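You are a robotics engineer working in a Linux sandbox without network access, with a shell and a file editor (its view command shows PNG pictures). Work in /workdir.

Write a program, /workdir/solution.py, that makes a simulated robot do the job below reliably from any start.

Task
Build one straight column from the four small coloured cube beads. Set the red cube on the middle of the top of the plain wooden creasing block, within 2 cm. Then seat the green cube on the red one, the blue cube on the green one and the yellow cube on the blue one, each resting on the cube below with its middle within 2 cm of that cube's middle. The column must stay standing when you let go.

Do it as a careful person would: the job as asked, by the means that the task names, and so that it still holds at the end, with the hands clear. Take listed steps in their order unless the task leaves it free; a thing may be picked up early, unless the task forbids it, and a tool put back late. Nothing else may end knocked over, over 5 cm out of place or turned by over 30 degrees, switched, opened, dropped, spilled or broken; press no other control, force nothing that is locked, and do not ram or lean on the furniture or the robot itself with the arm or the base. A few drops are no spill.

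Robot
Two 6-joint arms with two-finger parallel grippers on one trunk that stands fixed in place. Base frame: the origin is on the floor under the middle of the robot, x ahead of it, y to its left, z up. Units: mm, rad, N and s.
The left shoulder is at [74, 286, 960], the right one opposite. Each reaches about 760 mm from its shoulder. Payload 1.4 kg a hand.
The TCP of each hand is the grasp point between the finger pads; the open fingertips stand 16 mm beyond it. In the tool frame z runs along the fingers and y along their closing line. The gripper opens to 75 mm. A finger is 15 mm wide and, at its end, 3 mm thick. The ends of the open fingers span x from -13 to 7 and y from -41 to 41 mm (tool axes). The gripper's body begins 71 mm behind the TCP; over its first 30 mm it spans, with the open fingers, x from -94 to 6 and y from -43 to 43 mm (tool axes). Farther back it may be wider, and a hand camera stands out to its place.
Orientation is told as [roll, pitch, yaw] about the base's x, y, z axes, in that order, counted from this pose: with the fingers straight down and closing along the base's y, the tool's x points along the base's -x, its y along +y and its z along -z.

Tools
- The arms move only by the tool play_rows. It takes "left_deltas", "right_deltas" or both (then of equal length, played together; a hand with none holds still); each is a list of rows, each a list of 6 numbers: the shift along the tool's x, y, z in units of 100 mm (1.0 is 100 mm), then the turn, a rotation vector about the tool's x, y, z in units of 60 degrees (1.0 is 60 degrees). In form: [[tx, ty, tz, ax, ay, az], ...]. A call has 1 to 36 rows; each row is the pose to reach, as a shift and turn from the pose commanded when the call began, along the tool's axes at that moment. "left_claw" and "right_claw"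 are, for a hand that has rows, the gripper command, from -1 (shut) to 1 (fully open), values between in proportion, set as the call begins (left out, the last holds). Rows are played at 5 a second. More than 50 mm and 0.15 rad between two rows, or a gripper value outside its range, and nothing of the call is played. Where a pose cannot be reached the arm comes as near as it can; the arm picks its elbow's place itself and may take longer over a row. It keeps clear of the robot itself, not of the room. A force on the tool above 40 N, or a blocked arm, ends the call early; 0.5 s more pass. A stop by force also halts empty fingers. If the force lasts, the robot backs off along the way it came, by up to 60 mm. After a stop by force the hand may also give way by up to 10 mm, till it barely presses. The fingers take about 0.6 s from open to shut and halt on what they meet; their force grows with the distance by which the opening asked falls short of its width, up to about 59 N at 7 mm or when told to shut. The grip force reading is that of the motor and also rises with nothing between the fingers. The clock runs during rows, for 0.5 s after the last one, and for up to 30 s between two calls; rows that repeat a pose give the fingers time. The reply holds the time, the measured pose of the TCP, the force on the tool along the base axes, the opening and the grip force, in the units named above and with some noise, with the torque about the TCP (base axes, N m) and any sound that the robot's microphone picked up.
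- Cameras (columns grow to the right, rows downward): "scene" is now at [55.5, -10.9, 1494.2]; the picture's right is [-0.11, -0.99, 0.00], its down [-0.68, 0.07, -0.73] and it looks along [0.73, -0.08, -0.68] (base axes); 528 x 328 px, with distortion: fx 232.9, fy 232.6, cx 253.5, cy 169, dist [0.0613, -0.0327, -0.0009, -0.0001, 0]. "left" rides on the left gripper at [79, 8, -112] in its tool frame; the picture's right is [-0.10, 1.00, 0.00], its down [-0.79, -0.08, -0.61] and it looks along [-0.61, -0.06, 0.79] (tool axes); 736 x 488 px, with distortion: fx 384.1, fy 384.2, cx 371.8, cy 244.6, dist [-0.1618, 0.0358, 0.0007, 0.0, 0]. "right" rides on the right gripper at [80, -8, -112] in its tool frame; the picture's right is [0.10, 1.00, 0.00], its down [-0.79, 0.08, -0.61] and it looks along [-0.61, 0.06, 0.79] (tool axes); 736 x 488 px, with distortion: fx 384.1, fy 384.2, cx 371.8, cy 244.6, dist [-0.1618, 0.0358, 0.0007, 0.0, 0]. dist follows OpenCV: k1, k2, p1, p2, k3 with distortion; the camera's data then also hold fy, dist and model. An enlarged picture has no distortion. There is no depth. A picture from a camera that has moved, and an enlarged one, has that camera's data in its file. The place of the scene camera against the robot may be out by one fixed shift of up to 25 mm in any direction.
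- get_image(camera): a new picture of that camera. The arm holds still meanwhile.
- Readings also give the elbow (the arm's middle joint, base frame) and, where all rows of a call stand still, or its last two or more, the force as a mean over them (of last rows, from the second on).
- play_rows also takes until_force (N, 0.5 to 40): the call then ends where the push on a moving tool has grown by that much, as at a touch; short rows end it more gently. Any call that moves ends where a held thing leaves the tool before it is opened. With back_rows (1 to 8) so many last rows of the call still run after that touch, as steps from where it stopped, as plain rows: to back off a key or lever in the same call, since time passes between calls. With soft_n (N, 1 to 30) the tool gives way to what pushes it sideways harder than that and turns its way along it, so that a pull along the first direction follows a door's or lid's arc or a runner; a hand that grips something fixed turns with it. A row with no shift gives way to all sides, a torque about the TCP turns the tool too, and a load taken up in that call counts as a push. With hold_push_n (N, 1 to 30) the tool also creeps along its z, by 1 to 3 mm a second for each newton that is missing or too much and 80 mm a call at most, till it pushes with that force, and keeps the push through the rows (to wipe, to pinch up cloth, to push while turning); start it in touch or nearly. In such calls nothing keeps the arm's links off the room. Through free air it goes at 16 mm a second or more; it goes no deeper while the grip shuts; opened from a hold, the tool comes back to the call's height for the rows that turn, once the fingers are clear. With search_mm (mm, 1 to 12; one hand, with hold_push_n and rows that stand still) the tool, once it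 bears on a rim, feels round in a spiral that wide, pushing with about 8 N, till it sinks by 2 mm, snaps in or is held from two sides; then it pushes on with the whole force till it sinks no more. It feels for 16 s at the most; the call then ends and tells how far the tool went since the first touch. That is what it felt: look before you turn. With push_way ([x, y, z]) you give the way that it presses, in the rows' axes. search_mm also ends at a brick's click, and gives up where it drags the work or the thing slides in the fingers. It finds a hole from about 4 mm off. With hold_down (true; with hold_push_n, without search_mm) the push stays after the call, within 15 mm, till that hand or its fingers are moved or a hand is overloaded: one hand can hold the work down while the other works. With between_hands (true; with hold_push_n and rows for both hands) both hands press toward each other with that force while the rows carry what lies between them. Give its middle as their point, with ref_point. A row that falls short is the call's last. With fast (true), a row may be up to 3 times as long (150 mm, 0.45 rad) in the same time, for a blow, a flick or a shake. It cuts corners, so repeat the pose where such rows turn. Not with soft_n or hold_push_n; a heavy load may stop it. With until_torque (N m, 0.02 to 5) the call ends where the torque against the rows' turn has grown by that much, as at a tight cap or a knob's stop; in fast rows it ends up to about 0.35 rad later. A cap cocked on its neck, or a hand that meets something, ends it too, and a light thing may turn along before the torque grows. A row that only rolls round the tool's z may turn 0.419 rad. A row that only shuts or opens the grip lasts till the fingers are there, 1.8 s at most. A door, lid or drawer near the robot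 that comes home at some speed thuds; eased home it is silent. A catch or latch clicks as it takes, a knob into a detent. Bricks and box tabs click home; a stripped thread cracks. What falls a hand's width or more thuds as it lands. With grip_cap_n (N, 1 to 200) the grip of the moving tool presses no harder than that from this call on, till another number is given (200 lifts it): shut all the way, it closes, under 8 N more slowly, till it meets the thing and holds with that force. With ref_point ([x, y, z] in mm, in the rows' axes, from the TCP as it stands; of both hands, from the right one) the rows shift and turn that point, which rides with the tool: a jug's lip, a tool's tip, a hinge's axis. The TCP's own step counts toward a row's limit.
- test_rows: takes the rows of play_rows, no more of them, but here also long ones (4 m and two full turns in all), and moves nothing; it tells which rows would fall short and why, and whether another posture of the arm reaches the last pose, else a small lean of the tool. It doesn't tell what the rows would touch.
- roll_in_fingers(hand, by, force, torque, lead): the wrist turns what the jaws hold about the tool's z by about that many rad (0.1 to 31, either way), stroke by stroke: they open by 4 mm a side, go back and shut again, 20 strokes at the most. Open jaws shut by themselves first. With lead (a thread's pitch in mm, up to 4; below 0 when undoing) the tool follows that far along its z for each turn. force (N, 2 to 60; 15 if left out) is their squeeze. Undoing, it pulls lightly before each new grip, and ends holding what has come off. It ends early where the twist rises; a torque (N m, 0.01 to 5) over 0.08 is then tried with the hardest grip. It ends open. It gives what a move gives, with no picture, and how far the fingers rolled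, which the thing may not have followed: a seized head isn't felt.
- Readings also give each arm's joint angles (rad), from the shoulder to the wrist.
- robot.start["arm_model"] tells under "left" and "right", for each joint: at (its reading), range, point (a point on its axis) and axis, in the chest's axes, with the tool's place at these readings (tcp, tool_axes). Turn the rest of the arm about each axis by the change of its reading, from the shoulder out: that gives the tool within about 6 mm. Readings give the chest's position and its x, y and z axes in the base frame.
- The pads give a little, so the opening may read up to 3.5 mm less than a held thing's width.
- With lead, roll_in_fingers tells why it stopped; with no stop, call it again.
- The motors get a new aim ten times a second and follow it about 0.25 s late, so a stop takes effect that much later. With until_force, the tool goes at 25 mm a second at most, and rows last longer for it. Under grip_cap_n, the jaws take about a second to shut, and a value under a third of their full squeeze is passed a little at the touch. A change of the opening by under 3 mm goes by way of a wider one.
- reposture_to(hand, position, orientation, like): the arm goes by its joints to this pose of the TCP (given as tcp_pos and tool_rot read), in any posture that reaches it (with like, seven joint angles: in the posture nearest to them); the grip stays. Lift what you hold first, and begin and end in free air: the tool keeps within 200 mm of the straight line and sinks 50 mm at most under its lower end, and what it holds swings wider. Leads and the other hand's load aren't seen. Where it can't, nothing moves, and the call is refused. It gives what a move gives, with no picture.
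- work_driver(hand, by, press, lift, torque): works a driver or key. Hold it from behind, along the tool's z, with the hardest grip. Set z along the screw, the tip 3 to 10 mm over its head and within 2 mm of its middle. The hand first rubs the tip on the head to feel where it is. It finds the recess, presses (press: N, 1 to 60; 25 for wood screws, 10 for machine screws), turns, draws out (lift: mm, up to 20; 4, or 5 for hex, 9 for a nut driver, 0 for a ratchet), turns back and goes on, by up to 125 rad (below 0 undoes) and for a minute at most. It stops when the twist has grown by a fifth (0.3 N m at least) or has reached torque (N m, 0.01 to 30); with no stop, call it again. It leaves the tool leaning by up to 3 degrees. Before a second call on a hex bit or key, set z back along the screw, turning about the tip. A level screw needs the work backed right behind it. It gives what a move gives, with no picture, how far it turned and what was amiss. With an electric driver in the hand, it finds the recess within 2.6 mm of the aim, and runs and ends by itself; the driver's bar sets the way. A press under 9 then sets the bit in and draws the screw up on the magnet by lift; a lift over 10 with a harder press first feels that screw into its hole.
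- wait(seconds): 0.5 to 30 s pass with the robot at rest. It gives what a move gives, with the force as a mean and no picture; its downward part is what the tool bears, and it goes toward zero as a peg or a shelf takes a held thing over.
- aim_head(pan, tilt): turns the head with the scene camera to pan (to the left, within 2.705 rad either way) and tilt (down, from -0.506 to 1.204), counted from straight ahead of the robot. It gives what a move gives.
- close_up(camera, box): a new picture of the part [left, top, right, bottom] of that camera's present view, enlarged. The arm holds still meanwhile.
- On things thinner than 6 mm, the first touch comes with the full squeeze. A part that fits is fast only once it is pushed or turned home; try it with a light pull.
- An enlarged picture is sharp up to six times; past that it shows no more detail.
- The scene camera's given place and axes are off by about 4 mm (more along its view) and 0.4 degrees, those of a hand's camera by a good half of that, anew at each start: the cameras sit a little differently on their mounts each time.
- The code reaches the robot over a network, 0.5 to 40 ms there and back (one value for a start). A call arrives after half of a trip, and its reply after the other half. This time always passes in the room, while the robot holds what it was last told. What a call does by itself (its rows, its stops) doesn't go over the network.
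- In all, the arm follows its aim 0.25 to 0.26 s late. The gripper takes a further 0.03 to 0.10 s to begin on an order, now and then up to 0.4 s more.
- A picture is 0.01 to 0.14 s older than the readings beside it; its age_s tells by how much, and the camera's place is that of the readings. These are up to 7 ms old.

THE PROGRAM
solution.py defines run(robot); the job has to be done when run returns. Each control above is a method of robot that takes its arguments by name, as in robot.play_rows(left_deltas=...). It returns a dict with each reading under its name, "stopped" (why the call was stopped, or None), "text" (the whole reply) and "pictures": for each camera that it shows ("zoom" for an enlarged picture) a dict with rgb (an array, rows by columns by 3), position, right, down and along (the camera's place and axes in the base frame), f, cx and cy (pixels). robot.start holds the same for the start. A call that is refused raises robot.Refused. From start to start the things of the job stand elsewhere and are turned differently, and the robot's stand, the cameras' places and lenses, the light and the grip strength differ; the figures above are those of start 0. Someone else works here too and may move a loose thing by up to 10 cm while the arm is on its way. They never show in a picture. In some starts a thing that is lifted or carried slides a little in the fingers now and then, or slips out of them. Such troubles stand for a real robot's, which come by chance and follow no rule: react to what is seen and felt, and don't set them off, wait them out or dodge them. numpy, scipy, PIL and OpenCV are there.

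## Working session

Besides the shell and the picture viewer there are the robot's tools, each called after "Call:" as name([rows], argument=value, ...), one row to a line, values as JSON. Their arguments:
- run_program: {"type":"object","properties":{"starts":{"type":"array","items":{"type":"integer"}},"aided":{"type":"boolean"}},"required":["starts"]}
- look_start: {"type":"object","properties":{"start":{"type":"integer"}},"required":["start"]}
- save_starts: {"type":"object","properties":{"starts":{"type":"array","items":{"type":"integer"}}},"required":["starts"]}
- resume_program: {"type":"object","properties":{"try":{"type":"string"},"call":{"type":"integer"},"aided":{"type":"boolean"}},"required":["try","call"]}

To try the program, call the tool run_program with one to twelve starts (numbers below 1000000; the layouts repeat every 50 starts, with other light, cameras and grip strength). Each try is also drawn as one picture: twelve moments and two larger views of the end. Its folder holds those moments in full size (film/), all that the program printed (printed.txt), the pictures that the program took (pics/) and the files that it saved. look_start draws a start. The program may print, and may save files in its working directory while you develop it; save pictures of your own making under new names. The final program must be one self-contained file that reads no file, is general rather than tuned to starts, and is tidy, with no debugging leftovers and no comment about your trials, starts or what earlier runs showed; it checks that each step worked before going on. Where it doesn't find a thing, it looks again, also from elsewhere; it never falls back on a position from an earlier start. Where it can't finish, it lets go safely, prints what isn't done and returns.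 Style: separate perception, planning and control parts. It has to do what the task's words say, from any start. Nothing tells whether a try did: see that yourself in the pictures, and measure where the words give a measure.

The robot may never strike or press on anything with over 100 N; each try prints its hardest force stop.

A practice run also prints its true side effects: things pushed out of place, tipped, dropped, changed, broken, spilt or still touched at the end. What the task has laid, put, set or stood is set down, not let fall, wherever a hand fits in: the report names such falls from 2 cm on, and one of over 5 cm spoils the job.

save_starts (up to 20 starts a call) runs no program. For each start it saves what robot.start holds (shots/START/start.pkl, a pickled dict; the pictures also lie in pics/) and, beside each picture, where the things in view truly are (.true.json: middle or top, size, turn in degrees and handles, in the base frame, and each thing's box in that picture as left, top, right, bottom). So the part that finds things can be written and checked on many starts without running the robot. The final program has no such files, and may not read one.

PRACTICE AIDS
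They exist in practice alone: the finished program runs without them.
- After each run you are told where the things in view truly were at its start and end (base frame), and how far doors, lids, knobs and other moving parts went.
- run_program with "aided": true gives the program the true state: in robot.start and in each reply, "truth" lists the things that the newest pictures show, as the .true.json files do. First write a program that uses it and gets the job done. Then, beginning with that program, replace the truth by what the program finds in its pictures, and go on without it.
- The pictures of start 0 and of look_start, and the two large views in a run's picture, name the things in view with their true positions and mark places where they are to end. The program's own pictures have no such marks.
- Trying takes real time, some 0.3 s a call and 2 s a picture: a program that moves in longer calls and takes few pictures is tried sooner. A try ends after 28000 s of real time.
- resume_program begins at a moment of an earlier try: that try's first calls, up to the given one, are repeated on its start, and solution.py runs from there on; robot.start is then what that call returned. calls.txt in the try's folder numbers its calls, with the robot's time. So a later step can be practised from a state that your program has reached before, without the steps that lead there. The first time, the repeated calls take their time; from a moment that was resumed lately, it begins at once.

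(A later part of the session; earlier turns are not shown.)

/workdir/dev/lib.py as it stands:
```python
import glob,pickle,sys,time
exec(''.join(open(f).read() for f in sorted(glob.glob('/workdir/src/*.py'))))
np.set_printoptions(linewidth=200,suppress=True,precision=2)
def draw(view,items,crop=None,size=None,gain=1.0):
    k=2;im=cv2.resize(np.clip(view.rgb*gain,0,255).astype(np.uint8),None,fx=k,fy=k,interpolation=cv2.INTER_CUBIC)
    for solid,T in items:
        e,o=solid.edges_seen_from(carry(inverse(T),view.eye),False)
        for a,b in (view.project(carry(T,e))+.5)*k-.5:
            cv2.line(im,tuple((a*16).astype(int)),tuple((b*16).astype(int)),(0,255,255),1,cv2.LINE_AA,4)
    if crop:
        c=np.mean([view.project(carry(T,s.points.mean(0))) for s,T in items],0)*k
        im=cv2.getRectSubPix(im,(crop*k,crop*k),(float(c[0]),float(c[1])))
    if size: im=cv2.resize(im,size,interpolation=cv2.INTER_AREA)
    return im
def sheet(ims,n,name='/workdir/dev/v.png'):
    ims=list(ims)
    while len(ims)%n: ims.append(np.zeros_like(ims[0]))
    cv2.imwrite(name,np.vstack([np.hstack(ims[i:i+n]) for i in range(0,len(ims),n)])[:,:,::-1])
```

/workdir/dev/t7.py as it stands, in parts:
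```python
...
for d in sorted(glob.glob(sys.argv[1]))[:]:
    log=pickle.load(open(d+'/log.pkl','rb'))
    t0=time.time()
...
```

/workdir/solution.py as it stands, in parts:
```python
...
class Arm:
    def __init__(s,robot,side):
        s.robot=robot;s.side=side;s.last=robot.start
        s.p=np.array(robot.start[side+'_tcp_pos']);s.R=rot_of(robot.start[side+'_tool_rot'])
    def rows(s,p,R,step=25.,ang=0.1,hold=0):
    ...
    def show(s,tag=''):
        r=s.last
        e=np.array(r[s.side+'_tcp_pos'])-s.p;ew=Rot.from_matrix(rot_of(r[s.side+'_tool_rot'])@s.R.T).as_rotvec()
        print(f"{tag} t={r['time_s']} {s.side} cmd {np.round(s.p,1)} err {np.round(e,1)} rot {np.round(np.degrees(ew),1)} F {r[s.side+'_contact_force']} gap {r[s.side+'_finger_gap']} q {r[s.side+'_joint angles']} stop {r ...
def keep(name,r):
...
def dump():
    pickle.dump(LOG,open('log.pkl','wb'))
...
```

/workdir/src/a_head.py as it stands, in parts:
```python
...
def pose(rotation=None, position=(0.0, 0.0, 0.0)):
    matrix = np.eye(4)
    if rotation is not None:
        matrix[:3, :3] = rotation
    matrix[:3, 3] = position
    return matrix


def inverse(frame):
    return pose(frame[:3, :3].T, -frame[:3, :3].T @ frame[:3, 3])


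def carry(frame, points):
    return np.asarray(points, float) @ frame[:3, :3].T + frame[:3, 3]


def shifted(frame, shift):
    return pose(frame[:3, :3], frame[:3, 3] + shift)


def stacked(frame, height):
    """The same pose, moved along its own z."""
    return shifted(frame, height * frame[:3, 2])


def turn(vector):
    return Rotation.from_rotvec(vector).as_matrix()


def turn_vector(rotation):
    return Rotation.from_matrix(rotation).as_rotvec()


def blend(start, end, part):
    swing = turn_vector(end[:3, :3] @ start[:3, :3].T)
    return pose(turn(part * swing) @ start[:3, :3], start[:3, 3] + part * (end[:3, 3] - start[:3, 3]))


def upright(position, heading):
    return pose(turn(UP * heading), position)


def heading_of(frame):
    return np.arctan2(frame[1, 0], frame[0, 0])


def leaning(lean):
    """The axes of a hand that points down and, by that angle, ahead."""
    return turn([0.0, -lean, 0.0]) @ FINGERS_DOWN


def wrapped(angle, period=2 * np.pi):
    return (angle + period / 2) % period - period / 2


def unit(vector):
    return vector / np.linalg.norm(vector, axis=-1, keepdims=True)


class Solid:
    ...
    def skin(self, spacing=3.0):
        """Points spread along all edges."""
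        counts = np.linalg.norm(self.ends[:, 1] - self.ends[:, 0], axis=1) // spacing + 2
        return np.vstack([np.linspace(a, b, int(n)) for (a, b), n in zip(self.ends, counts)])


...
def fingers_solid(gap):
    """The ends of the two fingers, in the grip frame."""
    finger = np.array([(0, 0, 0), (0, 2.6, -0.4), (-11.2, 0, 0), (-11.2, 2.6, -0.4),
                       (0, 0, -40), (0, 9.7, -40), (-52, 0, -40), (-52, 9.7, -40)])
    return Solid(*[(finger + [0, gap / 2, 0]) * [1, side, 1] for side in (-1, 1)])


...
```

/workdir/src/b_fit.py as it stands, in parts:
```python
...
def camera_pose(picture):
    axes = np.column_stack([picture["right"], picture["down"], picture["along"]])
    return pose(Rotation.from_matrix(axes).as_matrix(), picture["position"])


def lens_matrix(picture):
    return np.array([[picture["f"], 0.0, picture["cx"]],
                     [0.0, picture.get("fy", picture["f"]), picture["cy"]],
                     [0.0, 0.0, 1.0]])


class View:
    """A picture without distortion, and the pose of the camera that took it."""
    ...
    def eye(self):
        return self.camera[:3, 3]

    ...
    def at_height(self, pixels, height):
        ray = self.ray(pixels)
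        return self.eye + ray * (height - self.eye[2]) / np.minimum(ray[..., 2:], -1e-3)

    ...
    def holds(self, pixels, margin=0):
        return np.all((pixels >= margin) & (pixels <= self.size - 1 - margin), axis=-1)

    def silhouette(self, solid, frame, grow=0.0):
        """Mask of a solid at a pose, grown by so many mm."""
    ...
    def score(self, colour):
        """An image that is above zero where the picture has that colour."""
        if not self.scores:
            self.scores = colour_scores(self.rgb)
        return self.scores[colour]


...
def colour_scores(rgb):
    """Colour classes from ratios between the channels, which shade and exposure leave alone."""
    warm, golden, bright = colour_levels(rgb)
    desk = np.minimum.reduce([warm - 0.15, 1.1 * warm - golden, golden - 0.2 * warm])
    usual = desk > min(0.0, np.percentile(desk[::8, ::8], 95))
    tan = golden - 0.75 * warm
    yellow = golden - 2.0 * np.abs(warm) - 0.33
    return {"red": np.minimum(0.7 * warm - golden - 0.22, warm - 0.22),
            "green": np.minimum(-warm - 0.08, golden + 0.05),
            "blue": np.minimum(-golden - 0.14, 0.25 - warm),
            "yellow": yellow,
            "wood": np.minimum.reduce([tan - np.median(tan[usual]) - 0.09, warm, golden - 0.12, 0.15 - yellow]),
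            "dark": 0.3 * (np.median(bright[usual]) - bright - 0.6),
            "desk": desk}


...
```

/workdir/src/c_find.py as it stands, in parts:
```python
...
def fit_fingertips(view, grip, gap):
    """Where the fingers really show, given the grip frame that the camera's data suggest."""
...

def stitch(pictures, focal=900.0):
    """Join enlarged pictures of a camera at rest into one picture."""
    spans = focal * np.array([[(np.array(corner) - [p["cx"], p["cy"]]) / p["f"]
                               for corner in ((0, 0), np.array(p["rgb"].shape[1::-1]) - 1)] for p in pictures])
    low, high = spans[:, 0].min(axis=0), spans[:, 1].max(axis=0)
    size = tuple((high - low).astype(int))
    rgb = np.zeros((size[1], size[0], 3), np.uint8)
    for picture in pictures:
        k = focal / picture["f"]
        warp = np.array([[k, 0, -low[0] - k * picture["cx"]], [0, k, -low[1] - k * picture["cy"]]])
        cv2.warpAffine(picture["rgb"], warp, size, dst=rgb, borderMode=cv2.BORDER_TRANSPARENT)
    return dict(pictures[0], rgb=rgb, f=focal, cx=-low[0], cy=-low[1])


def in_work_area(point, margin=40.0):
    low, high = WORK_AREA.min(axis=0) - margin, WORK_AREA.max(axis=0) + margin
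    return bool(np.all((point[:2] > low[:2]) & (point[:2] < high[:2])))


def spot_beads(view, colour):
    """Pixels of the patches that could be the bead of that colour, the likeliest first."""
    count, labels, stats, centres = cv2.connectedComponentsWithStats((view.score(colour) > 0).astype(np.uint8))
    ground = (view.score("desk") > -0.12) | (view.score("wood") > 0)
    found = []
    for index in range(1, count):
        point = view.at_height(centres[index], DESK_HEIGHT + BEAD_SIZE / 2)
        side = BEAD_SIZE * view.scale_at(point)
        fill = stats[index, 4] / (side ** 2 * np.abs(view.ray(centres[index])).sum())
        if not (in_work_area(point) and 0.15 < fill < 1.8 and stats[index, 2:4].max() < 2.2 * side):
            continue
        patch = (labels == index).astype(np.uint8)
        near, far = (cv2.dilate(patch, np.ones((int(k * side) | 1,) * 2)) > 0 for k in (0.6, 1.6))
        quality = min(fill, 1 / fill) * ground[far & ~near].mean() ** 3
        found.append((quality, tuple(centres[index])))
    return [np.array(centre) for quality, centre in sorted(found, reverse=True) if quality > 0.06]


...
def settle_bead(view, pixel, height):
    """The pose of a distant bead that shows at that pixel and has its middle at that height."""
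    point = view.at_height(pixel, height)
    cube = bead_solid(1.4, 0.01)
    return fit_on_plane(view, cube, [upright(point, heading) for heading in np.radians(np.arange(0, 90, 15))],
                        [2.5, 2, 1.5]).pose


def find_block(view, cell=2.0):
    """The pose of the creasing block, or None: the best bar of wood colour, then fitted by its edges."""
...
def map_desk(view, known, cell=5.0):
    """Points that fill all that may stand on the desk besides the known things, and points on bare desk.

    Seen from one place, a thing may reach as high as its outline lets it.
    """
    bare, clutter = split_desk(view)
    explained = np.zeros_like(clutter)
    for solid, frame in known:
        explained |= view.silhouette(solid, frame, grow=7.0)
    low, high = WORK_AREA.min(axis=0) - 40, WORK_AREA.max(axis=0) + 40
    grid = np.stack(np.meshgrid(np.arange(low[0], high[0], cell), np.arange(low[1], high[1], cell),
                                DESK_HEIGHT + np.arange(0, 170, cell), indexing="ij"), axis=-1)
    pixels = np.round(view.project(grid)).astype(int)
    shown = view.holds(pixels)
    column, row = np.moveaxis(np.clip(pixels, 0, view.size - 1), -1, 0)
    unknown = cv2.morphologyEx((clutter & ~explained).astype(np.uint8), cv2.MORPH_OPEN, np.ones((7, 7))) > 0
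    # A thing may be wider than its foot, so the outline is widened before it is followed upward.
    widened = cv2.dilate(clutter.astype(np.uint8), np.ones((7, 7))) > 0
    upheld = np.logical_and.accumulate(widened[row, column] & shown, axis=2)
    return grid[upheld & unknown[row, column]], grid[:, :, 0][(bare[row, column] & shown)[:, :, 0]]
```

View /workdir/dev/v.png

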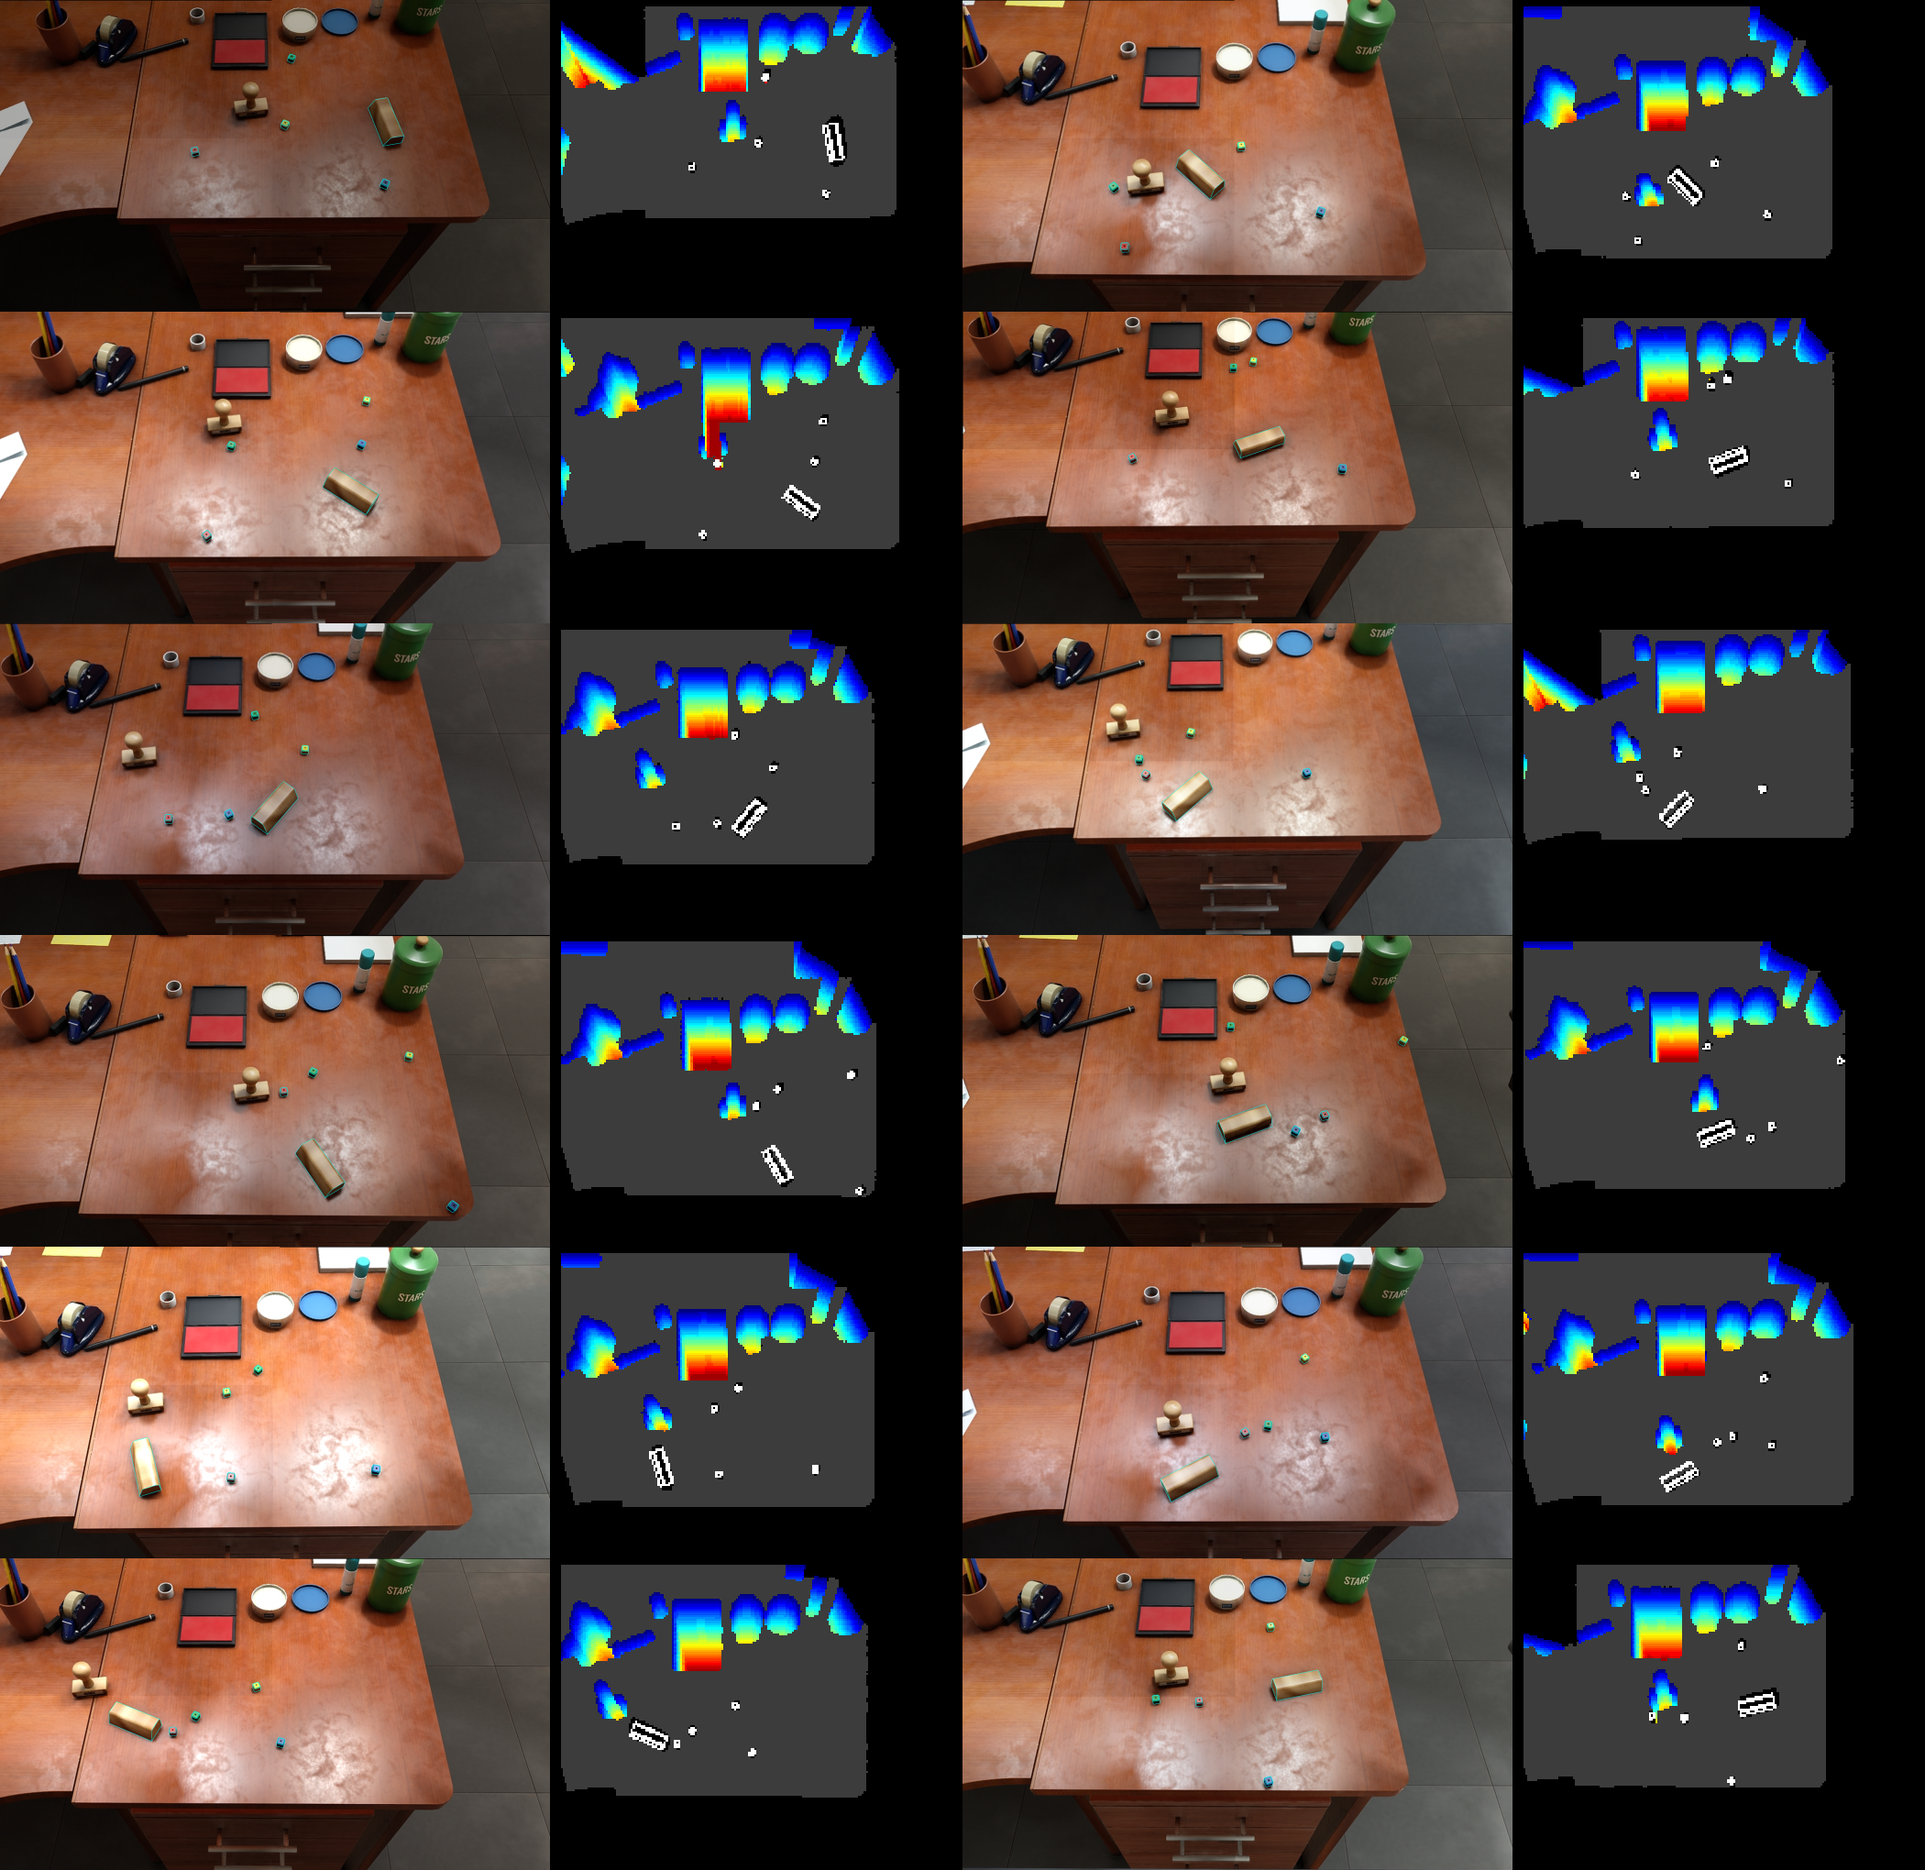

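```bash
cd /workdir && python3 - <<'EOF'
s=open('/workdir/src/c_find.py').read()
s=s.replace('''    ground = (view.score("desk") > -0.12) | (view.score("wood") > 0)
''','''    ground = ((view.score("desk") > -0.15) | (view.score("wood") > 0)) & (view.score("dark") < 0.05)
''')
s=s.replace('''        quality = min(fill, 1 / fill) * ground[far & ~near].mean() ** 3
''','''        contrast = view.score(colour)[patch > 0].mean() - np.median(view.score(colour)[far & ~near])
        quality = min(fill, 1 / fill) * min(contrast / 0.25, 1.0) ** 2 * ground[far & ~near].mean() ** 2
''')
s=s.replace("widened = cv2.dilate(clutter.astype(np.uint8)","widened = cv2.dilate(unknown.astype(np.uint8)")
open('/workdir/src/c_find.py','w').write(s)
EOF
cat > dev/t8.py <<'EOF'
from lib import *
src=open('src/c_find.py').read().replace("[np.array(centre) for quality, centre in sorted(found, reverse=True) if quality > 0.06]","[(round(float(q),2),view.at_height(c,746)[:2].round().tolist()) for q,c in sorted(found,reverse=True)[:2]]")
exec(src)
for d in sorted(glob.glob(sys.argv[1]))[:]:
    log=pickle.load(open(d+'/log.pkl','rb'))
    v=View(stitch([r['pictures']['zoom'] for n,r in log if n=='tile']))
    print(d[-7:],[spot_beads(v,c) for c in ORDER])
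    if d.endswith('23'): print(dict(log)['scene']['truth'])
EOF
python3 dev/t8.py 'runs/007*'
```

```text
start14 [[(0.99, [479.0, 107.0]), (0.11, [561.0, -19.0])], [(0.67, [699.0, -72.0]), (0.22, [815.0, -250.0])], [(0.7, [416.0, -219.0]), (0.12, [795.0, 286.0])], [(0.64, [539.0, -54.0])]]
start15 [[(0.98, [303.0, 147.0]), (0.07, [276.0, 294.0])], [(0.73, [409.0, 177.0]), (0.19, [713.0, -188.0])], [(0.73, [364.0, -167.0]), (0.1, [693.0, 347.0])], [(0.75, [491.0, -40.0])]]
start21 [[(0.92, [343.0, 79.0]), (0.2, [513.0, -189.0])], [(0.77, [517.0, 45.0]), (0.27, [770.0, -255.0])], [(0.74, [520.0, -191.0]), (0.13, [751.0, 283.0])], [(0.66, [620.0, -212.0]), (0.0, [844.0, -375.0])]]
start22 [[(0.97, [490.0, 154.0]), (0.13, [462.0, -215.0])], [(0.7, [705.0, -30.0]), (0.36, [821.0, -191.0])], [(0.71, [469.0, -218.0]), (0.13, [804.0, 350.0])], [(0.85, [722.0, -71.0]), (0.14, [700.0, -28.0])]]
start23 [[(0.87, [393.0, 145.0]), (0.03, [688.0, 379.0])], [(0.7, [613.0, 2.0]), (0.24, [752.0, -196.0])], [(0.92, [403.0, 46.0])], [(0.66, [534.0, -89.0]), (0.0, [824.0, -305.0])]]
[{'name': 'bead', 'centre': [401.0, 150.0, 746.0], 'size': [12.0, 12.0, 12.0], 'yaw': -178.0, 'tilt': 0, 'foot_top_z': [740.0, 752.0]}, {'name': 'creasing block', 'centre': [420.0, -24.0, 752.0], 'size': [85.0, 34.0, 24.0], 'yaw': -39.0, 'tilt': 0, 'foot_top_z': [740.0, 764.0]}, {'name': 'bead', 'centre': [409.0, 52.0, 746.0], 'size': [12.0, 12.0, 12.0], 'yaw': -62.0, 'tilt': 0, 'foot_top_z': [740.0, 752.0]}, {'name': 'bead', 'centre': [538.0, -80.0, 746.0], 'size': [12.0, 12.0, 12.0], 'yaw': 85.0, 'tilt': 0, 'foot_top_z': [740.0, 752.0]}, {'name': 'folded note', 'centre': [421.0, 580.0, 744.0], 'corners': [[544.0, 490.0, 741.0], [403.0, 731.0, 741.0], [356.0, 703.0, 740.0], [350.0, 501.0, 741.0]], 'top_z': 761.0},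 {'name': 'rubber stamp', 'centre': [520.0, 213.0, 777.0], 'size': [60.0, 30.0, 74.0], 'yaw': -82.0, 'tilt': 0, 'foot_top_z': [740.0, 814.0]}, {'name': 'colored pencil', 'centre': [679.0, 423.0, 827.0], 'size': [8.0, 7.0, 175.0], 'yaw': -91.0, 'tilt': 158, 'foot_top_z': [745.0, 910.0]}, {'name': 'colored pencil', 'centre': [679.0, 431.0, 826.0], 'size': [8.0, 7.0, 175.0], 'yaw': -90.0, 'tilt': 155, 'foot_top_z': [745.0, 907.0]}, {'name': 'pencil', 'centre': [679.0, 439.0, 827.0], 'size': [8.0, 7.0, 175.0], 'yaw': -89.0, 'tilt': 158, 'foot_top_z': [745.0, 910.0]}, {'name': 'pencil pot', 'centre': [661.0, 431.0, 788.0], 'size': [60.0, 60.0, 95.0], 'yaw': -90.0, 'tilt': 0, 'foot_top_z': [740.0, 835.0]}, {'name': 'eraser', 'centre': [663.0, 387.0, 749.0], 'size': [36.0, 11.0, 19.0], 'yaw': -34.0, 'tilt': 0, 'foot_top_z': [740.0, 759.0]}, {'name': 'pen cap', 'centre': [646.0, 309.0, 745.0], 'size': [10.0, 10.0, 40.0], 'yaw': -158.0, 'tilt': 90, 'foot_top_z': [739.0, 751.0]}, {'name': 'tape spool', 'centre': [683.0, 339.0, 784.0], 'size': [24.0, 24.0, 36.0], 'yaw': -20.0, 'tilt': 90, 'foot_top_z': [772.0, 796.0]}, {'name': 'tape roll', 'centre': [679.0, 340.0, 783.0], 'size': [60.0, 51.0, 19.0], 'yaw': -20.0, 'tilt': 90, 'foot_top_z': [758.0, 809.0]}, {'name': 'tape dispenser', 'centre': [682.0, 338.0, 768.0], 'size': [118.0, 57.0, 56.0], 'yaw': -20.0, 'tilt': 0, 'foot_top_z': [740.0, 796.0]}, {'name': 'black pen', 'centre': [668.0, 254.0, 745.0], 'size': [10.0, 10.0, 126.0], 'yaw': -158.0, 'tilt': 90, 'foot_top_z': [739.0, 751.0]}]
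start29 [[(0.84, [478.0, 128.0]), (0.01, [343.0, 104.0])], [(0.7, [512.0, 143.0]), (0.36, [820.0, -234.0])], [(0.77, [483.0, -156.0]), (0.14, [773.0, 343.0])], [(0.78, [572.0, 51.0]), (0.11, [506.0, 140.0])]]
start30 [[(0.98, [470.0, -48.0]), (0.33, [265.0, -298.0])], [(0.72, [512.0, -102.0]), (0.21, [706.0, -205.0])], [(0.65, [267.0, -300.0]), (0.1, [686.0, 328.0])], [(0.58, [548.0, -282.0])]]
start33 [[(0.92, [420.0, -178.0]), (0.05, [464.0, -0.0])], [(0.68, [614.0, -21.0]), (0.2, [725.0, -217.0])], [(0.77, [393.0, -127.0]), (0.16, [679.0, 359.0])], [(0.73, [581.0, -346.0]), (0.0, [859.0, -375.0])]]
start36 [[(0.63, [330.0, 40.0]), (0.04, [568.0, 78.0])], [(0.81, [541.0, -3.0]), (0.25, [712.0, -196.0])], [(0.78, [346.0, -192.0]), (0.14, [661.0, 385.0])], [(0.71, [494.0, 53.0]), (0.11, [535.0, -3.0])]]
start39 [[(0.86, [410.0, -43.0]), (0.1, [395.0, -174.0])], [(0.7, [426.0, -83.0]), (0.2, [721.0, -237.0])], [(0.81, [403.0, -178.0]), (0.16, [672.0, 343.0])], [(0.75, [565.0, -159.0]), (0.05, [682.0, -353.0])]]
_start4 [[(0.96, [435.0, 143.0]), (0.06, [620.0, 132.0])], [(0.73, [467.0, 107.0]), (0.21, [760.0, -181.0])], [(0.74, [415.0, -41.0]), (0.14, [745.0, 353.0])], [(0.77, [529.0, 0.0])]]
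_start9 [[(0.98, [496.0, 34.0]), (0.03, [727.0, 406.0])], [(0.68, [862.0, -197.0]), (0.66, [503.0, 112.0])], [(0.76, [345.0, -80.0]), (0.13, [751.0, 411.0])], [(0.71, [669.0, -101.0])]]
```

```bash
cd /workdir && python3 - <<'EOF'
s=open('/workdir/src/c_find.py').read()
s=s.replace('''        if not (in_work_area(point) and 0.15 < fill < 1.8 and stats[index, 2:4].max() < 2.2 * side):
            continue
''','''        sized = 0.15 < fill < 1.8 and stats[index, 2:4].max() < 2.2 * side
        if not (sized and in_work_area(point) and view.holds(centres[index], side)):
            continue
''')
s=s.replace('''    """Pixels of the patches that could be the bead of that colour, the likeliest first."""''','''    """The patches that could be the bead of that colour, as (quality, pixel)."""''')
s=s.replace('''        found.append((quality, tuple(centres[index])))
    return [np.array(centre) for quality, centre in sorted(found, reverse=True) if quality > 0.06]
''','''        found.append((quality, centres[index]))
    return found
''')
s+='''def resting_height(view, pixel, block, column):
    """How high the middle of a loose bead lies: on the column, on the block or on the desk."""
    if column:
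        height = column[-1][2, 3] + BEAD_SIZE
        if np.linalg.norm(view.at_height(pixel, height)[:2] - column[-1][:2, 3]) < 6.0:
            return height
    height = block[2, 3] + BEAD_SIZE / 2
    along, across, _ = np.abs(carry(inverse(block), view.at_height(pixel, height)))
    return height if along < 43.0 and across < 11.0 else DESK_HEIGHT + BEAD_SIZE / 2


def find_column(view, block, patches, built):
    """The poses of those of the built beads that still show above the middle of the block."""
    column = []
    for level, colour in enumerate(ORDER[:built]):
        axis = (column[-1] if column else block)[:2, 3]
        height = block[2, 3] + (level + 0.5) * BEAD_SIZE
        # Of a covered bead only the near side shows, and that lies half a bead towards the camera.
        covered = level < built - 1
        beyond = covered * unit(np.append(axis - view.eye[:2], 0.0)) * BEAD_SIZE / 2
        points = [view.at_height(pixel, height) + beyond for _, pixel in patches[colour]]
        points = [point for point in points if np.linalg.norm(point[:2] - axis) < 11.0]
        if not points:
            break
        column.append(pose(block[:3, :3], points[0]))
    return column


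class Scene:
    """The block, the column on it, the loose beads and all else on the desk, from a distant view."""

    def __init__(self, view, block, built, doubted):
        self.block = block
        patches = {colour: spot_beads(view, colour) for colour in ORDER}
        self.column = find_column(view, block, patches, built)
        self.loose = {}
        for colour in ORDER[len(self.column):]:
            pixel = likeliest(view, patches[colour], doubted[colour])
            if pixel is not None:
                self.loose[colour] = settle_bead(view, pixel, resting_height(view, pixel, block, self.column))
        beads = self.column + list(self.loose.values())
        self.clutter, self.bare = map_desk(view, [(BLOCK, block)] + [(BEAD, bead) for bead in beads])

    def seat(self):
        """Where the next bead of the column belongs."""
        return stacked(self.column[-1], BEAD_SIZE) if self.column else stacked(self.block, BEAD_SIZE / 2)

    def obstacles(self, without, with_block=True):
        """A search tree of points on everything but the bead of that colour."""
        bodies = [(BEAD, bead) for colour, bead in self.loose.items() if colour != without]
        if with_block:
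            bodies += [(BLOCK, self.block)] + [(BEAD, bead) for bead in self.column]
        return cKDTree(np.vstack([self.clutter] + [carry(frame, solid.skin()) for solid, frame in bodies]))


def likeliest(view, patches, doubted):
    """The pixel of the best patch, or None; a place where the bead was sought in vain counts less."""
    best, best_quality = None, 0.3
    for quality, pixel in patches:
        point = view.at_height(pixel, DESK_HEIGHT + BEAD_SIZE / 2)
        quality *= 0.75 ** sum(np.linalg.norm(point[:2] - place[:2]) < 15.0 for place in doubted)
        if quality > best_quality:
            best, best_quality = pixel, quality
    return best


'''
open('/workdir/src/c_find.py','w').write(s)
s=open('/workdir/src/b_fit.py').read()
s=s.replace("np.minimum(-warm - 0.08, golden + 0.05)","np.minimum(-warm - 0.08, golden - 0.08)")
open('/workdir/src/b_fit.py','w').write(s)
EOF
cat > src/d_plan.py <<'EOF'
# ============================================================================= planning

class Arm:
    """The kinematics of one arm, from the robot's own description of it."""

    JOINTS = [0, 1, 3, 4, 5, 6]

    def __init__(self, start, side):
        model = start["arm_model"][side]
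        chest = np.array(start["chest position"])
        self.side = side
        self.zero = np.array(model["at"])[self.JOINTS]
        self.limits = np.array(model["range"])[self.JOINTS].T
        self.pivots = np.array(model["point"])[self.JOINTS] + chest
        self.axes = unit(np.array(model["axis"])[self.JOINTS])
        self.tip = pose(turn(turn_vector(np.array(model["tool_axes"]).T)), np.array(model["tcp"]) + chest)
        self.tip = self.tip @ pose(None, FINGERTIP)

    def bearing(self, point):
        return np.arctan2(*(point - self.pivots[0])[1::-1])

    def distance(self, points):
        return np.linalg.norm((points - self.pivots[0])[..., :2], axis=-1)

    def forward(self, joints):
        """The grip frames and their Jacobians for rows of joint angles."""
        frames = np.tile(np.eye(4), (len(joints), 1, 1))
        pivots, axes = [], []
        for pivot, axis, angles in zip(self.pivots, self.axes, (joints - self.zero).T):
            pivots.append(frames[:, :3, :3] @ pivot + frames[:, :3, 3])
            axes.append(frames[:, :3, :3] @ axis)
            joint = np.tile(np.eye(4), (len(joints), 1, 1))
            joint[:, :3, :3] = turn(np.outer(angles, axis))
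            joint[:, :3, 3] = pivot - joint[:, :3, :3] @ pivot
            frames = frames @ joint
        frames = frames @ self.tip
        twists = np.concatenate([np.cross(axes, frames[:, :3, 3] - np.array(pivots)), axes], axis=2)
        return frames, twists.transpose(1, 2, 0)

    @staticmethod
    def joint_steps(jacobians, starts, ends):
        """The small changes of the joints that lead from grip frames to others near them."""
        lever = np.array([1, 1, 1, 600.0, 600.0, 600.0])
        swing = turn_vector(ends[:, :3, :3] @ starts[:, :3, :3].transpose(0, 2, 1))
        error = np.hstack([ends[:, :3, 3] - starts[:, :3, 3], swing]) * lever
        weighted = jacobians * lever[:, None]
        back = weighted.transpose(0, 2, 1)
        return np.linalg.solve(back @ weighted + 25.0 * np.eye(6), back @ error[..., None])[..., 0], error

    def shortfall(self, grips):
        """By about how many mm the arm misses each of these grip frames."""
        joints = np.tile([0.0, 0.8, 1.2, 0.6, 1.57, 0.0], (len(grips), 1))
        joints[:, 0] = [self.bearing(grip[:3, 3]) for grip in grips]
        for _ in range(30):
            frames, jacobians = self.forward(joints)
            step, error = self.joint_steps(jacobians, frames, grips)
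            step *= 0.3 / np.maximum(np.abs(step).max(axis=1, keepdims=True), 0.3)
            joints = np.clip(joints + step, self.limits[0] + 0.04, self.limits[1] - 0.04)
        return np.linalg.norm(error, axis=1)


def hand_points():
    """Points on the fingers, the gripper's body, the camera and its line of sight, in the grip frame."""
    points = []
    for depth in np.arange(0, 89, 8):
        for x in np.linspace(0, -11 - 1.02 * depth, 2 + depth // 16):
            points += [(x, side * (WORKING_GAP / 2 + 3 + 0.3 * depth), -depth) for side in (-1, 1)]
    points += [(x, y, z) for x in (-100, -50, 0) for y in (-48, 0, 48) for z in (-90, -130, -170)]
    points += [(x, y, z) for x in (30, 60, 88) for y in (-20, 20) for z in (-115, -145)]
    points += list(np.linspace([10, 0, -17], [64, 0, -110], 6))
    return np.array(points, float)


HAND = hand_points()
HAND_MARGIN = 8.0 + 0.1 * np.linalg.norm(HAND, axis=1)
LEANS = np.radians([20, 25, 30, 35, 40, 45, 50])
Grasp = namedtuple("Grasp", "cost grip")
Transfer = namedtuple("Transfer", "cost side pick")


def hold(lean):
    """The pose in the grip frame of a bead that is pinched well by a hand of that lean."""
    return inverse(pose(leaning(lean), [-4.5 + 5.7 * lean, 0.0, -3.0]))


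def crowding(obstacles, grips):
    """For each grip frame, a cost that grows as the hand comes near anything."""
    points = np.array([carry(grip, HAND) for grip in grips])
    distances = obstacles.query(points, distance_upper_bound=1.5 * HAND_MARGIN.max())[0]
    lack = np.clip(1.0 - distances / (1.5 * HAND_MARGIN), 0.0, 1.0) ** 2
    return 8.0 * lack.max(axis=1) + 0.6 * lack.sum(axis=1)


def best_grasp(arm, obstacles, spot, held, skew_cost, offset=np.zeros(3)):
    """The best grip frame that has a bead, held so, upright at the spot with any heading.

    The offset is how far the arm's readings put the spot from where the obstacles were mapped.
    """
    skews = np.radians(np.arange(0, 360, 7.5))
    grips = np.array([spot @ upright([0, 0, 0], skew) @ inverse(held) for skew in skews])
    bearing = arm.bearing(spot[:3, 3])
    swings = np.abs(wrapped(np.arctan2(-grips[:, 0, 1], grips[:, 1, 1]) - bearing))
    grips, skews, swings = (values[swings < 1.2] for values in (grips, skews, swings))
    outward = np.array([np.cos(bearing), np.sin(bearing), 0.0])
    cost = (skew_cost * np.abs(wrapped(skews, np.pi / 2)) + 0.8 * swings ** 2
            + crowding(obstacles, [shifted(grip, -offset) for grip in grips])
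            + 0.1 * arm.shortfall(np.array([shifted(grip, 25.0 * outward) for grip in grips]))
            + 0.8 * arm.shortfall(np.array([shifted(grip, 3.0 * outward) for grip in grips])))
    return Grasp(cost.min(), grips[cost.argmin()])


def plan_transfer(arms, scene, colour, bead, seat, offset=np.zeros(3)):
    """The best arm and pick for a bead, with the same lean fit for the seat if one is given."""
    near_bead, near_seat = scene.obstacles(colour), scene.obstacles(colour, with_block=False)
    plans = []
    for arm in arms:
        for lean in LEANS:
            pick = best_grasp(arm, near_bead, bead, hold(lean), 4.0, offset)
            place = 0.0 if seat is None else best_grasp(arm, near_seat, seat, hold(lean), 1.0).cost
            plans.append(Transfer(pick.cost + place + 1.5 * lean, arm.side, pick.grip))
    return min(plans, key=lambda plan: plan.cost)


def free_spot(arms, scene, colour):
    """A place for a bead on bare desk, far from other things and edges, and near both arms."""
    obstacles = scene.obstacles(colour)
    spots = scene.bare[::7]
    surrounded = cKDTree(scene.bare).query_ball_point(spots, 70.0, return_length=True)
    room = np.minimum(obstacles.query(spots + 10 * UP, distance_upper_bound=90.0)[0], 90.0)
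    reach = np.max([arm.distance(spots) for arm in arms], axis=0)
    merit = room + 250.0 * surrounded / surrounded.max() - 0.5 * np.maximum(reach, 460.0)
    return upright(spots[merit.argmax()] + UP * BEAD_SIZE / 2, 0.0)


def clear_height(obstacles, start, end, lowest):
    """The height from which on the hand passes everything on its way between two grip frames."""
    for height in lowest + np.arange(0.0, 130.0, 15.0):
        ends = [shifted(grip, UP * (height - grip[2, 3])) for grip in (start, end)]
        points = np.array([carry(blend(*ends, part), HAND) for part in np.linspace(0, 1, 25)])
        if obstacles.query(points, distance_upper_bound=40.0)[0].min() > 32.0:
            break
    return height


EOF
cat > src/e_control.py <<'EOF'
# ============================================================================== control

class Setback(Exception):
    """A step did not work out; the desk has to be looked over again."""


def close_up(robot, name, lens, camera, points):
    """An enlarged picture of the part of a camera's view that holds the points."""
    local = carry(inverse(camera), points)
    local[:, 2] = np.maximum(local[:, 2], 0.7 * np.abs(local[:, :2]).max(axis=1))
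    pixels = cv2.projectPoints(local, np.zeros(3), np.zeros(3), lens_matrix(lens),
                               np.asarray(lens.get("dist", np.zeros(5)), float))[0][:, 0]
    full = np.array(lens["rgb"].shape[1::-1], float)
    size = full * np.clip((np.ptp(pixels, axis=0) / full).max(), 1 / 6, 0.98)
    corner = np.clip((pixels.min(axis=0) + pixels.max(axis=0) - size) / 2, 0, full - size)
    box = [int(round(value)) for value in (*corner, *(corner + size))]
    return robot.close_up(camera=name, box=box)["pictures"]["zoom"]


class Hand:
    """One arm with its gripper and camera. All poses are as this arm's readings have them."""

    SLACK = np.array([0.005, 0.010, 0.007, 0.005, 0.003, 0.003])    # half of each joint's dead band

    def __init__(self, robot, side):
        self.robot, self.side = robot, side
        self.arm = Arm(robot.start, side)
        self.read(robot.start)
        self.command = self.tool
        self.lens = robot.start["pictures"][side]
        self.mount = inverse(self.tool) @ camera_pose(self.lens)
        self.tip = pose(None, FINGERTIP)
        self.calibrated = False
        self.loaded = np.zeros(6)       # where each joint stands in its dead band, from -1 to 1
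        self.held = None                # the fit of the held bead, in the grip frame

    def read(self, reply):
        rotation = Rotation.from_euler("xyz", reply[self.side + "_tool_rot"]).as_matrix()
        self.tool = pose(rotation @ FINGERS_DOWN, reply[self.side + "_tcp_pos"])
        self.joints = np.array(reply[self.side + "_joint angles"])[Arm.JOINTS]
        self.gap = reply[self.side + "_finger_gap"]

    @property
    def grip(self):
        return self.tool @ self.tip

    def play(self, path, gap=None, **options):
        """Command a row for each grip frame of the path."""
        steps = [inverse(self.command) @ grip @ inverse(self.tip) for grip in path]
        options[self.side + "_deltas"] = [(np.r_[step[:3, 3] / 100, turn_vector(step[:3, :3]) * 3 / np.pi]).tolist()
                                          for step in steps]
        if gap is not None:
            options[self.side + "_claw"] = 2 * gap / FULL_GAP - 1
        reply = self.robot.play_rows(**options)
        before, asked = self.joints, self.joint_step(self.command @ self.tip, path[-1])
        self.read(reply)
        moved = self.joints - before
        self.loaded = np.where(np.abs(moved) > 0.004, np.sign(moved),
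                               np.clip(self.loaded + (asked - moved) / self.SLACK, -1, 1))
        self.command = self.command @ steps[-1]
        if reply["stopped"] or np.linalg.norm((self.command - self.tool)[:3, 3]) > 40.0:
            self.command = self.tool
            raise Setback(f"the {self.side} arm was stopped: {reply['stopped'] or 'it fell short'}")

    def jacobian(self):
        return self.arm.forward(self.joints[None])[1]

    def joint_step(self, start, end):
        return Arm.joint_steps(self.jacobian(), start[None], end[None])[0][0]

    def move(self, goal, gap=None):
        """Go straight to a grip frame, starting and ending gently, and slower with a bead."""
        start = self.command @ self.tip
        way = inverse(start) @ goal
        length = np.linalg.norm(way[:3, 3]) / (20.0 if self.held else 28.0)
        rows = int(np.clip(np.ceil(max(length, np.linalg.norm(turn_vector(way[:3, :3])) / 0.08)) + 1, 2, 35))
        parts = 0.5 - 0.5 * np.cos(np.pi * np.arange(1, rows + 1) / rows)
        self.play([blend(start, goal, part) for part in parts] + [goal], gap)

    def nudge(self, goal, take_up_slack=True):
        """Move by what is missing to a nearby grip frame; joints that turn back get their slack added."""
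        step = self.joint_step(self.grip, goal)
        slack = (np.sign(step) - self.loaded) * self.SLACK * np.clip(np.abs(step) / 0.002 - 0.5, 0, 1)
        extra = self.jacobian()[0] @ slack * take_up_slack
        aim = self.command @ self.tip
        self.move(pose(turn(extra[3:]) @ goal[:3, :3] @ self.grip[:3, :3].T @ aim[:3, :3],
                       aim[:3, 3] + goal[:3, 3] - self.grip[:3, 3] + extra[:3]))

    def rise_to(self, height):
        aim = self.command @ self.tip
        if aim[2, 3] < height:
            self.move(shifted(aim, UP * (height - aim[2, 3])))

    def travel(self, goal, height, gap=None):
        """Go up to that height and over to above the goal."""
        self.rise_to(height)
        self.move(shifted(goal, UP * (height - goal[2, 3])), gap)

    def set_gap(self, gap, rows=4, **options):
        self.play([self.command @ self.tip] * rows, gap, **options)

    def park(self):
        """Stand clear of the desk and of the scene camera's view."""
        side = 1 if self.side == "left" else -1
        goal = pose(turn(-0.75 * side * UP) @ leaning(0.45), [340.0, 400.0 * side, 985.0])
        if np.linalg.norm((self.grip - goal)[:3, 3]) > 30.0:
            self.rise_to(DESK_HEIGHT + 170.0)
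            self.move(goal)

    def look(self, points):
        view = View(close_up(self.robot, self.side, self.lens, self.tool @ self.mount, points))
        self.tool = view.camera @ inverse(self.mount)
        return view

    def look_at(self, solid, frame, margin):
        return self.look(np.vstack([carry(frame, solid.points) + margin * way
                                    for way in np.vstack([np.eye(3), -np.eye(3)])]))

    def calibrate(self):
        """Measure where the fully open fingertips lie in front of the camera."""
        view = self.look(carry(self.grip, [(0, y, z) for y in (-50, 50) for z in (-25, 20)]))
        fit = fit_fingertips(view, self.grip, self.gap)
        if fit.support > 0.6:
            self.tip = pose(None, carry(inverse(self.tool), fit.pose[:3, 3]))
            self.calibrated = True

    def shadow(self, view):
        """Mask of what the fingers and a held bead cover."""
        mask = view.silhouette(fingers_solid(self.gap), self.grip, grow=0.7)
        if self.held:
            mask |= view.silhouette(self.held.solid, self.grip @ self.held.pose, grow=0.7)
        return mask

    def find(self, colour, shapes, guess, leeway, swivels):
        """Fit a thing that should lie within leeway mm of the guess, first roughly, then enlarged."""
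        view = self.look_at(shapes[0], guess, leeway)
        guesses = [(shapes[0], guess @ upright([0, 0, 0], swivel)) for swivel in swivels]
        fit = fit_solid(view, colour, guesses, leeway / 3, 0.05, 0.2, self.shadow(view))
        view = self.look_at(fit.solid, fit.pose, 8.0)
        fit = fit_solid(view, colour, [(shape, fit.pose) for shape in shapes], 6.0, 0.05, 0.1, self.shadow(view))
        if fit.support < 0.45:
            raise Setback(f"nothing {colour} of the right shape is where it was seen")
        return fit

    def follow(self, colour, known):
        """Fit a thing again after a small move."""
        view = self.look_at(known.solid, known.pose, 6.0)
        fit = fit_solid(view, colour, [(known.solid, known.pose)], 3.0, 0.015, 0.02, self.shadow(view))
        if fit.support < 0.4:
            return self.find(colour, [known.solid], known.pose, 15.0, (0.0, -0.4, 0.4))
        return fit

    def check_held(self, colour):
        """Fit the bead in the fingers again, since it may have slid."""
        if not 7.0 < self.gap < 19.0:
            self.held = None
            raise Setback(f"the {colour} bead is not in the fingers")
        view = self.look_at(BEAD, self.grip @ self.held.pose, 8.0)
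        hidden = view.silhouette(fingers_solid(self.gap), self.grip, grow=0.7)
        solid, guess = self.held.solid, self.grip @ self.held.pose
        fit = fit_solid(view, colour, [(solid, guess)], 2.0, 0.04, 0.04, hidden)
        if fit.support < 0.7:
            tips = [pose(turn(angle * self.grip[:3, 1]) @ guess[:3, :3], guess[:3, 3]) for angle in (-0.5, -0.25, 0, 0.25, 0.5)]
            fit = fit_solid(view, colour, [(solid, tip) for tip in tips], 5.0, 0.15, 0.15, hidden)
        self.held = fit._replace(pose=inverse(self.grip) @ fit.pose)
        if fit.support < 0.35:
            raise Setback(f"the {colour} bead cannot be made out in the fingers")

    def descend(self, measure, tolerance):
        """Bring a frame that rides with the hand down on a target; measure() gives both anew."""
        unanswered, last = 0.0, None
        for _ in range(30):
            riding, target = measure()
            *aside, height = carry(inverse(target), riding[:3, 3])
            miss = np.hypot(*aside)
            unanswered = unanswered + height - last if last is not None and height < 4.0 else 0.0
            if (height < 0.6 or unanswered > 4.0) and miss < 1.6 * tolerance:
                return
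            in_line = miss < tolerance + 0.25 * height or (height < 4.0 and miss < 1.6 * tolerance)
            last = 0.45 * height - 0.6 if in_line else max(min(height, 25.0), 6.0)
            goal = stacked(target, last)
            if height < 15.0:
                goal = pose(riding[:3, :3], goal[:3, 3])
            self.nudge(goal @ inverse(riding) @ self.grip, take_up_slack=height > 4.0 or not in_line)
        raise Setback(f"the {self.side} hand did not settle on its target")

    def lower_to_desk(self):
        """Go down in short steps until the hand no longer follows."""
        heights = [self.grip[2, 3]]
        while len(heights) < 3 or heights[-3] - heights[-1] > 2.5:
            self.move(shifted(self.command @ self.tip, -3.0 * UP))
            heights.append(self.grip[2, 3])

    def let_go(self):
        self.set_gap(WORKING_GAP)
        self.held = None
        self.rise_to(self.grip[2, 3] + 35.0)


class Stacker:
    """Looks the desk over, moves one bead, checks the result, and so on until the column stands."""

    def __init__(self, robot):
        self.robot = robot
        self.hands = {side: Hand(robot, side) for side in SIDES}
        self.arms = [hand.arm for hand in self.hands.values()]
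        self.built = 0
        self.doubted = {colour: [] for colour in ORDER}

    def scene_view(self):
        self.robot.aim_head(pan=0.0, tilt=1.0)
        lens = self.robot.get_image(camera="scene")["pictures"]["scene"]
        low, high = WORK_AREA.min(axis=0), WORK_AREA.max(axis=0)
        tiles = []
        for x in ((0.0, 0.47), (0.42, 1.0)):
            for y in ((0.0, 0.51), (0.49, 1.0)):
                corners = [low + (high - low) * [a, b, 0] for a in x for b in y]
                tiles.append(close_up(self.robot, "scene", lens, camera_pose(lens), corners))
        return View(stitch(tiles))

    def survey(self):
        for hand in self.hands.values():
            hand.park()
        view = self.scene_view()
        block = find_block(view)
        if block is None:
            raise Setback("the block is not to be seen")
        scene = Scene(view, block, self.built, self.doubted)
        self.built = len(scene.column)
        return scene

    def pick(self, hand, scene, colour, plan, seat):
        seen = scene.loose[colour]
        hand.travel(plan.pick, DESK_HEIGHT + 150.0, WORKING_GAP if hand.calibrated else FULL_GAP)
        if not hand.calibrated:
            hand.calibrate()
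        hand.move(shifted(plan.pick, 60.0 * UP), WORKING_GAP)
        self.doubted[colour].append(seen[:3, 3])
        bead = hand.find(colour, BEAD_LIES, seen, 45.0, (0.0, -0.5, 0.5))
        self.doubted[colour].pop()
        offset = bead.pose[:3, 3] - seen[:3, 3]
        plan = plan_transfer([hand.arm], scene, colour, bead.pose, seat, offset)
        held = inverse(plan.pick) @ bead.pose
        hand.nudge(stacked(bead.pose, 45.0) @ inverse(held))

        def measure():
            nonlocal bead
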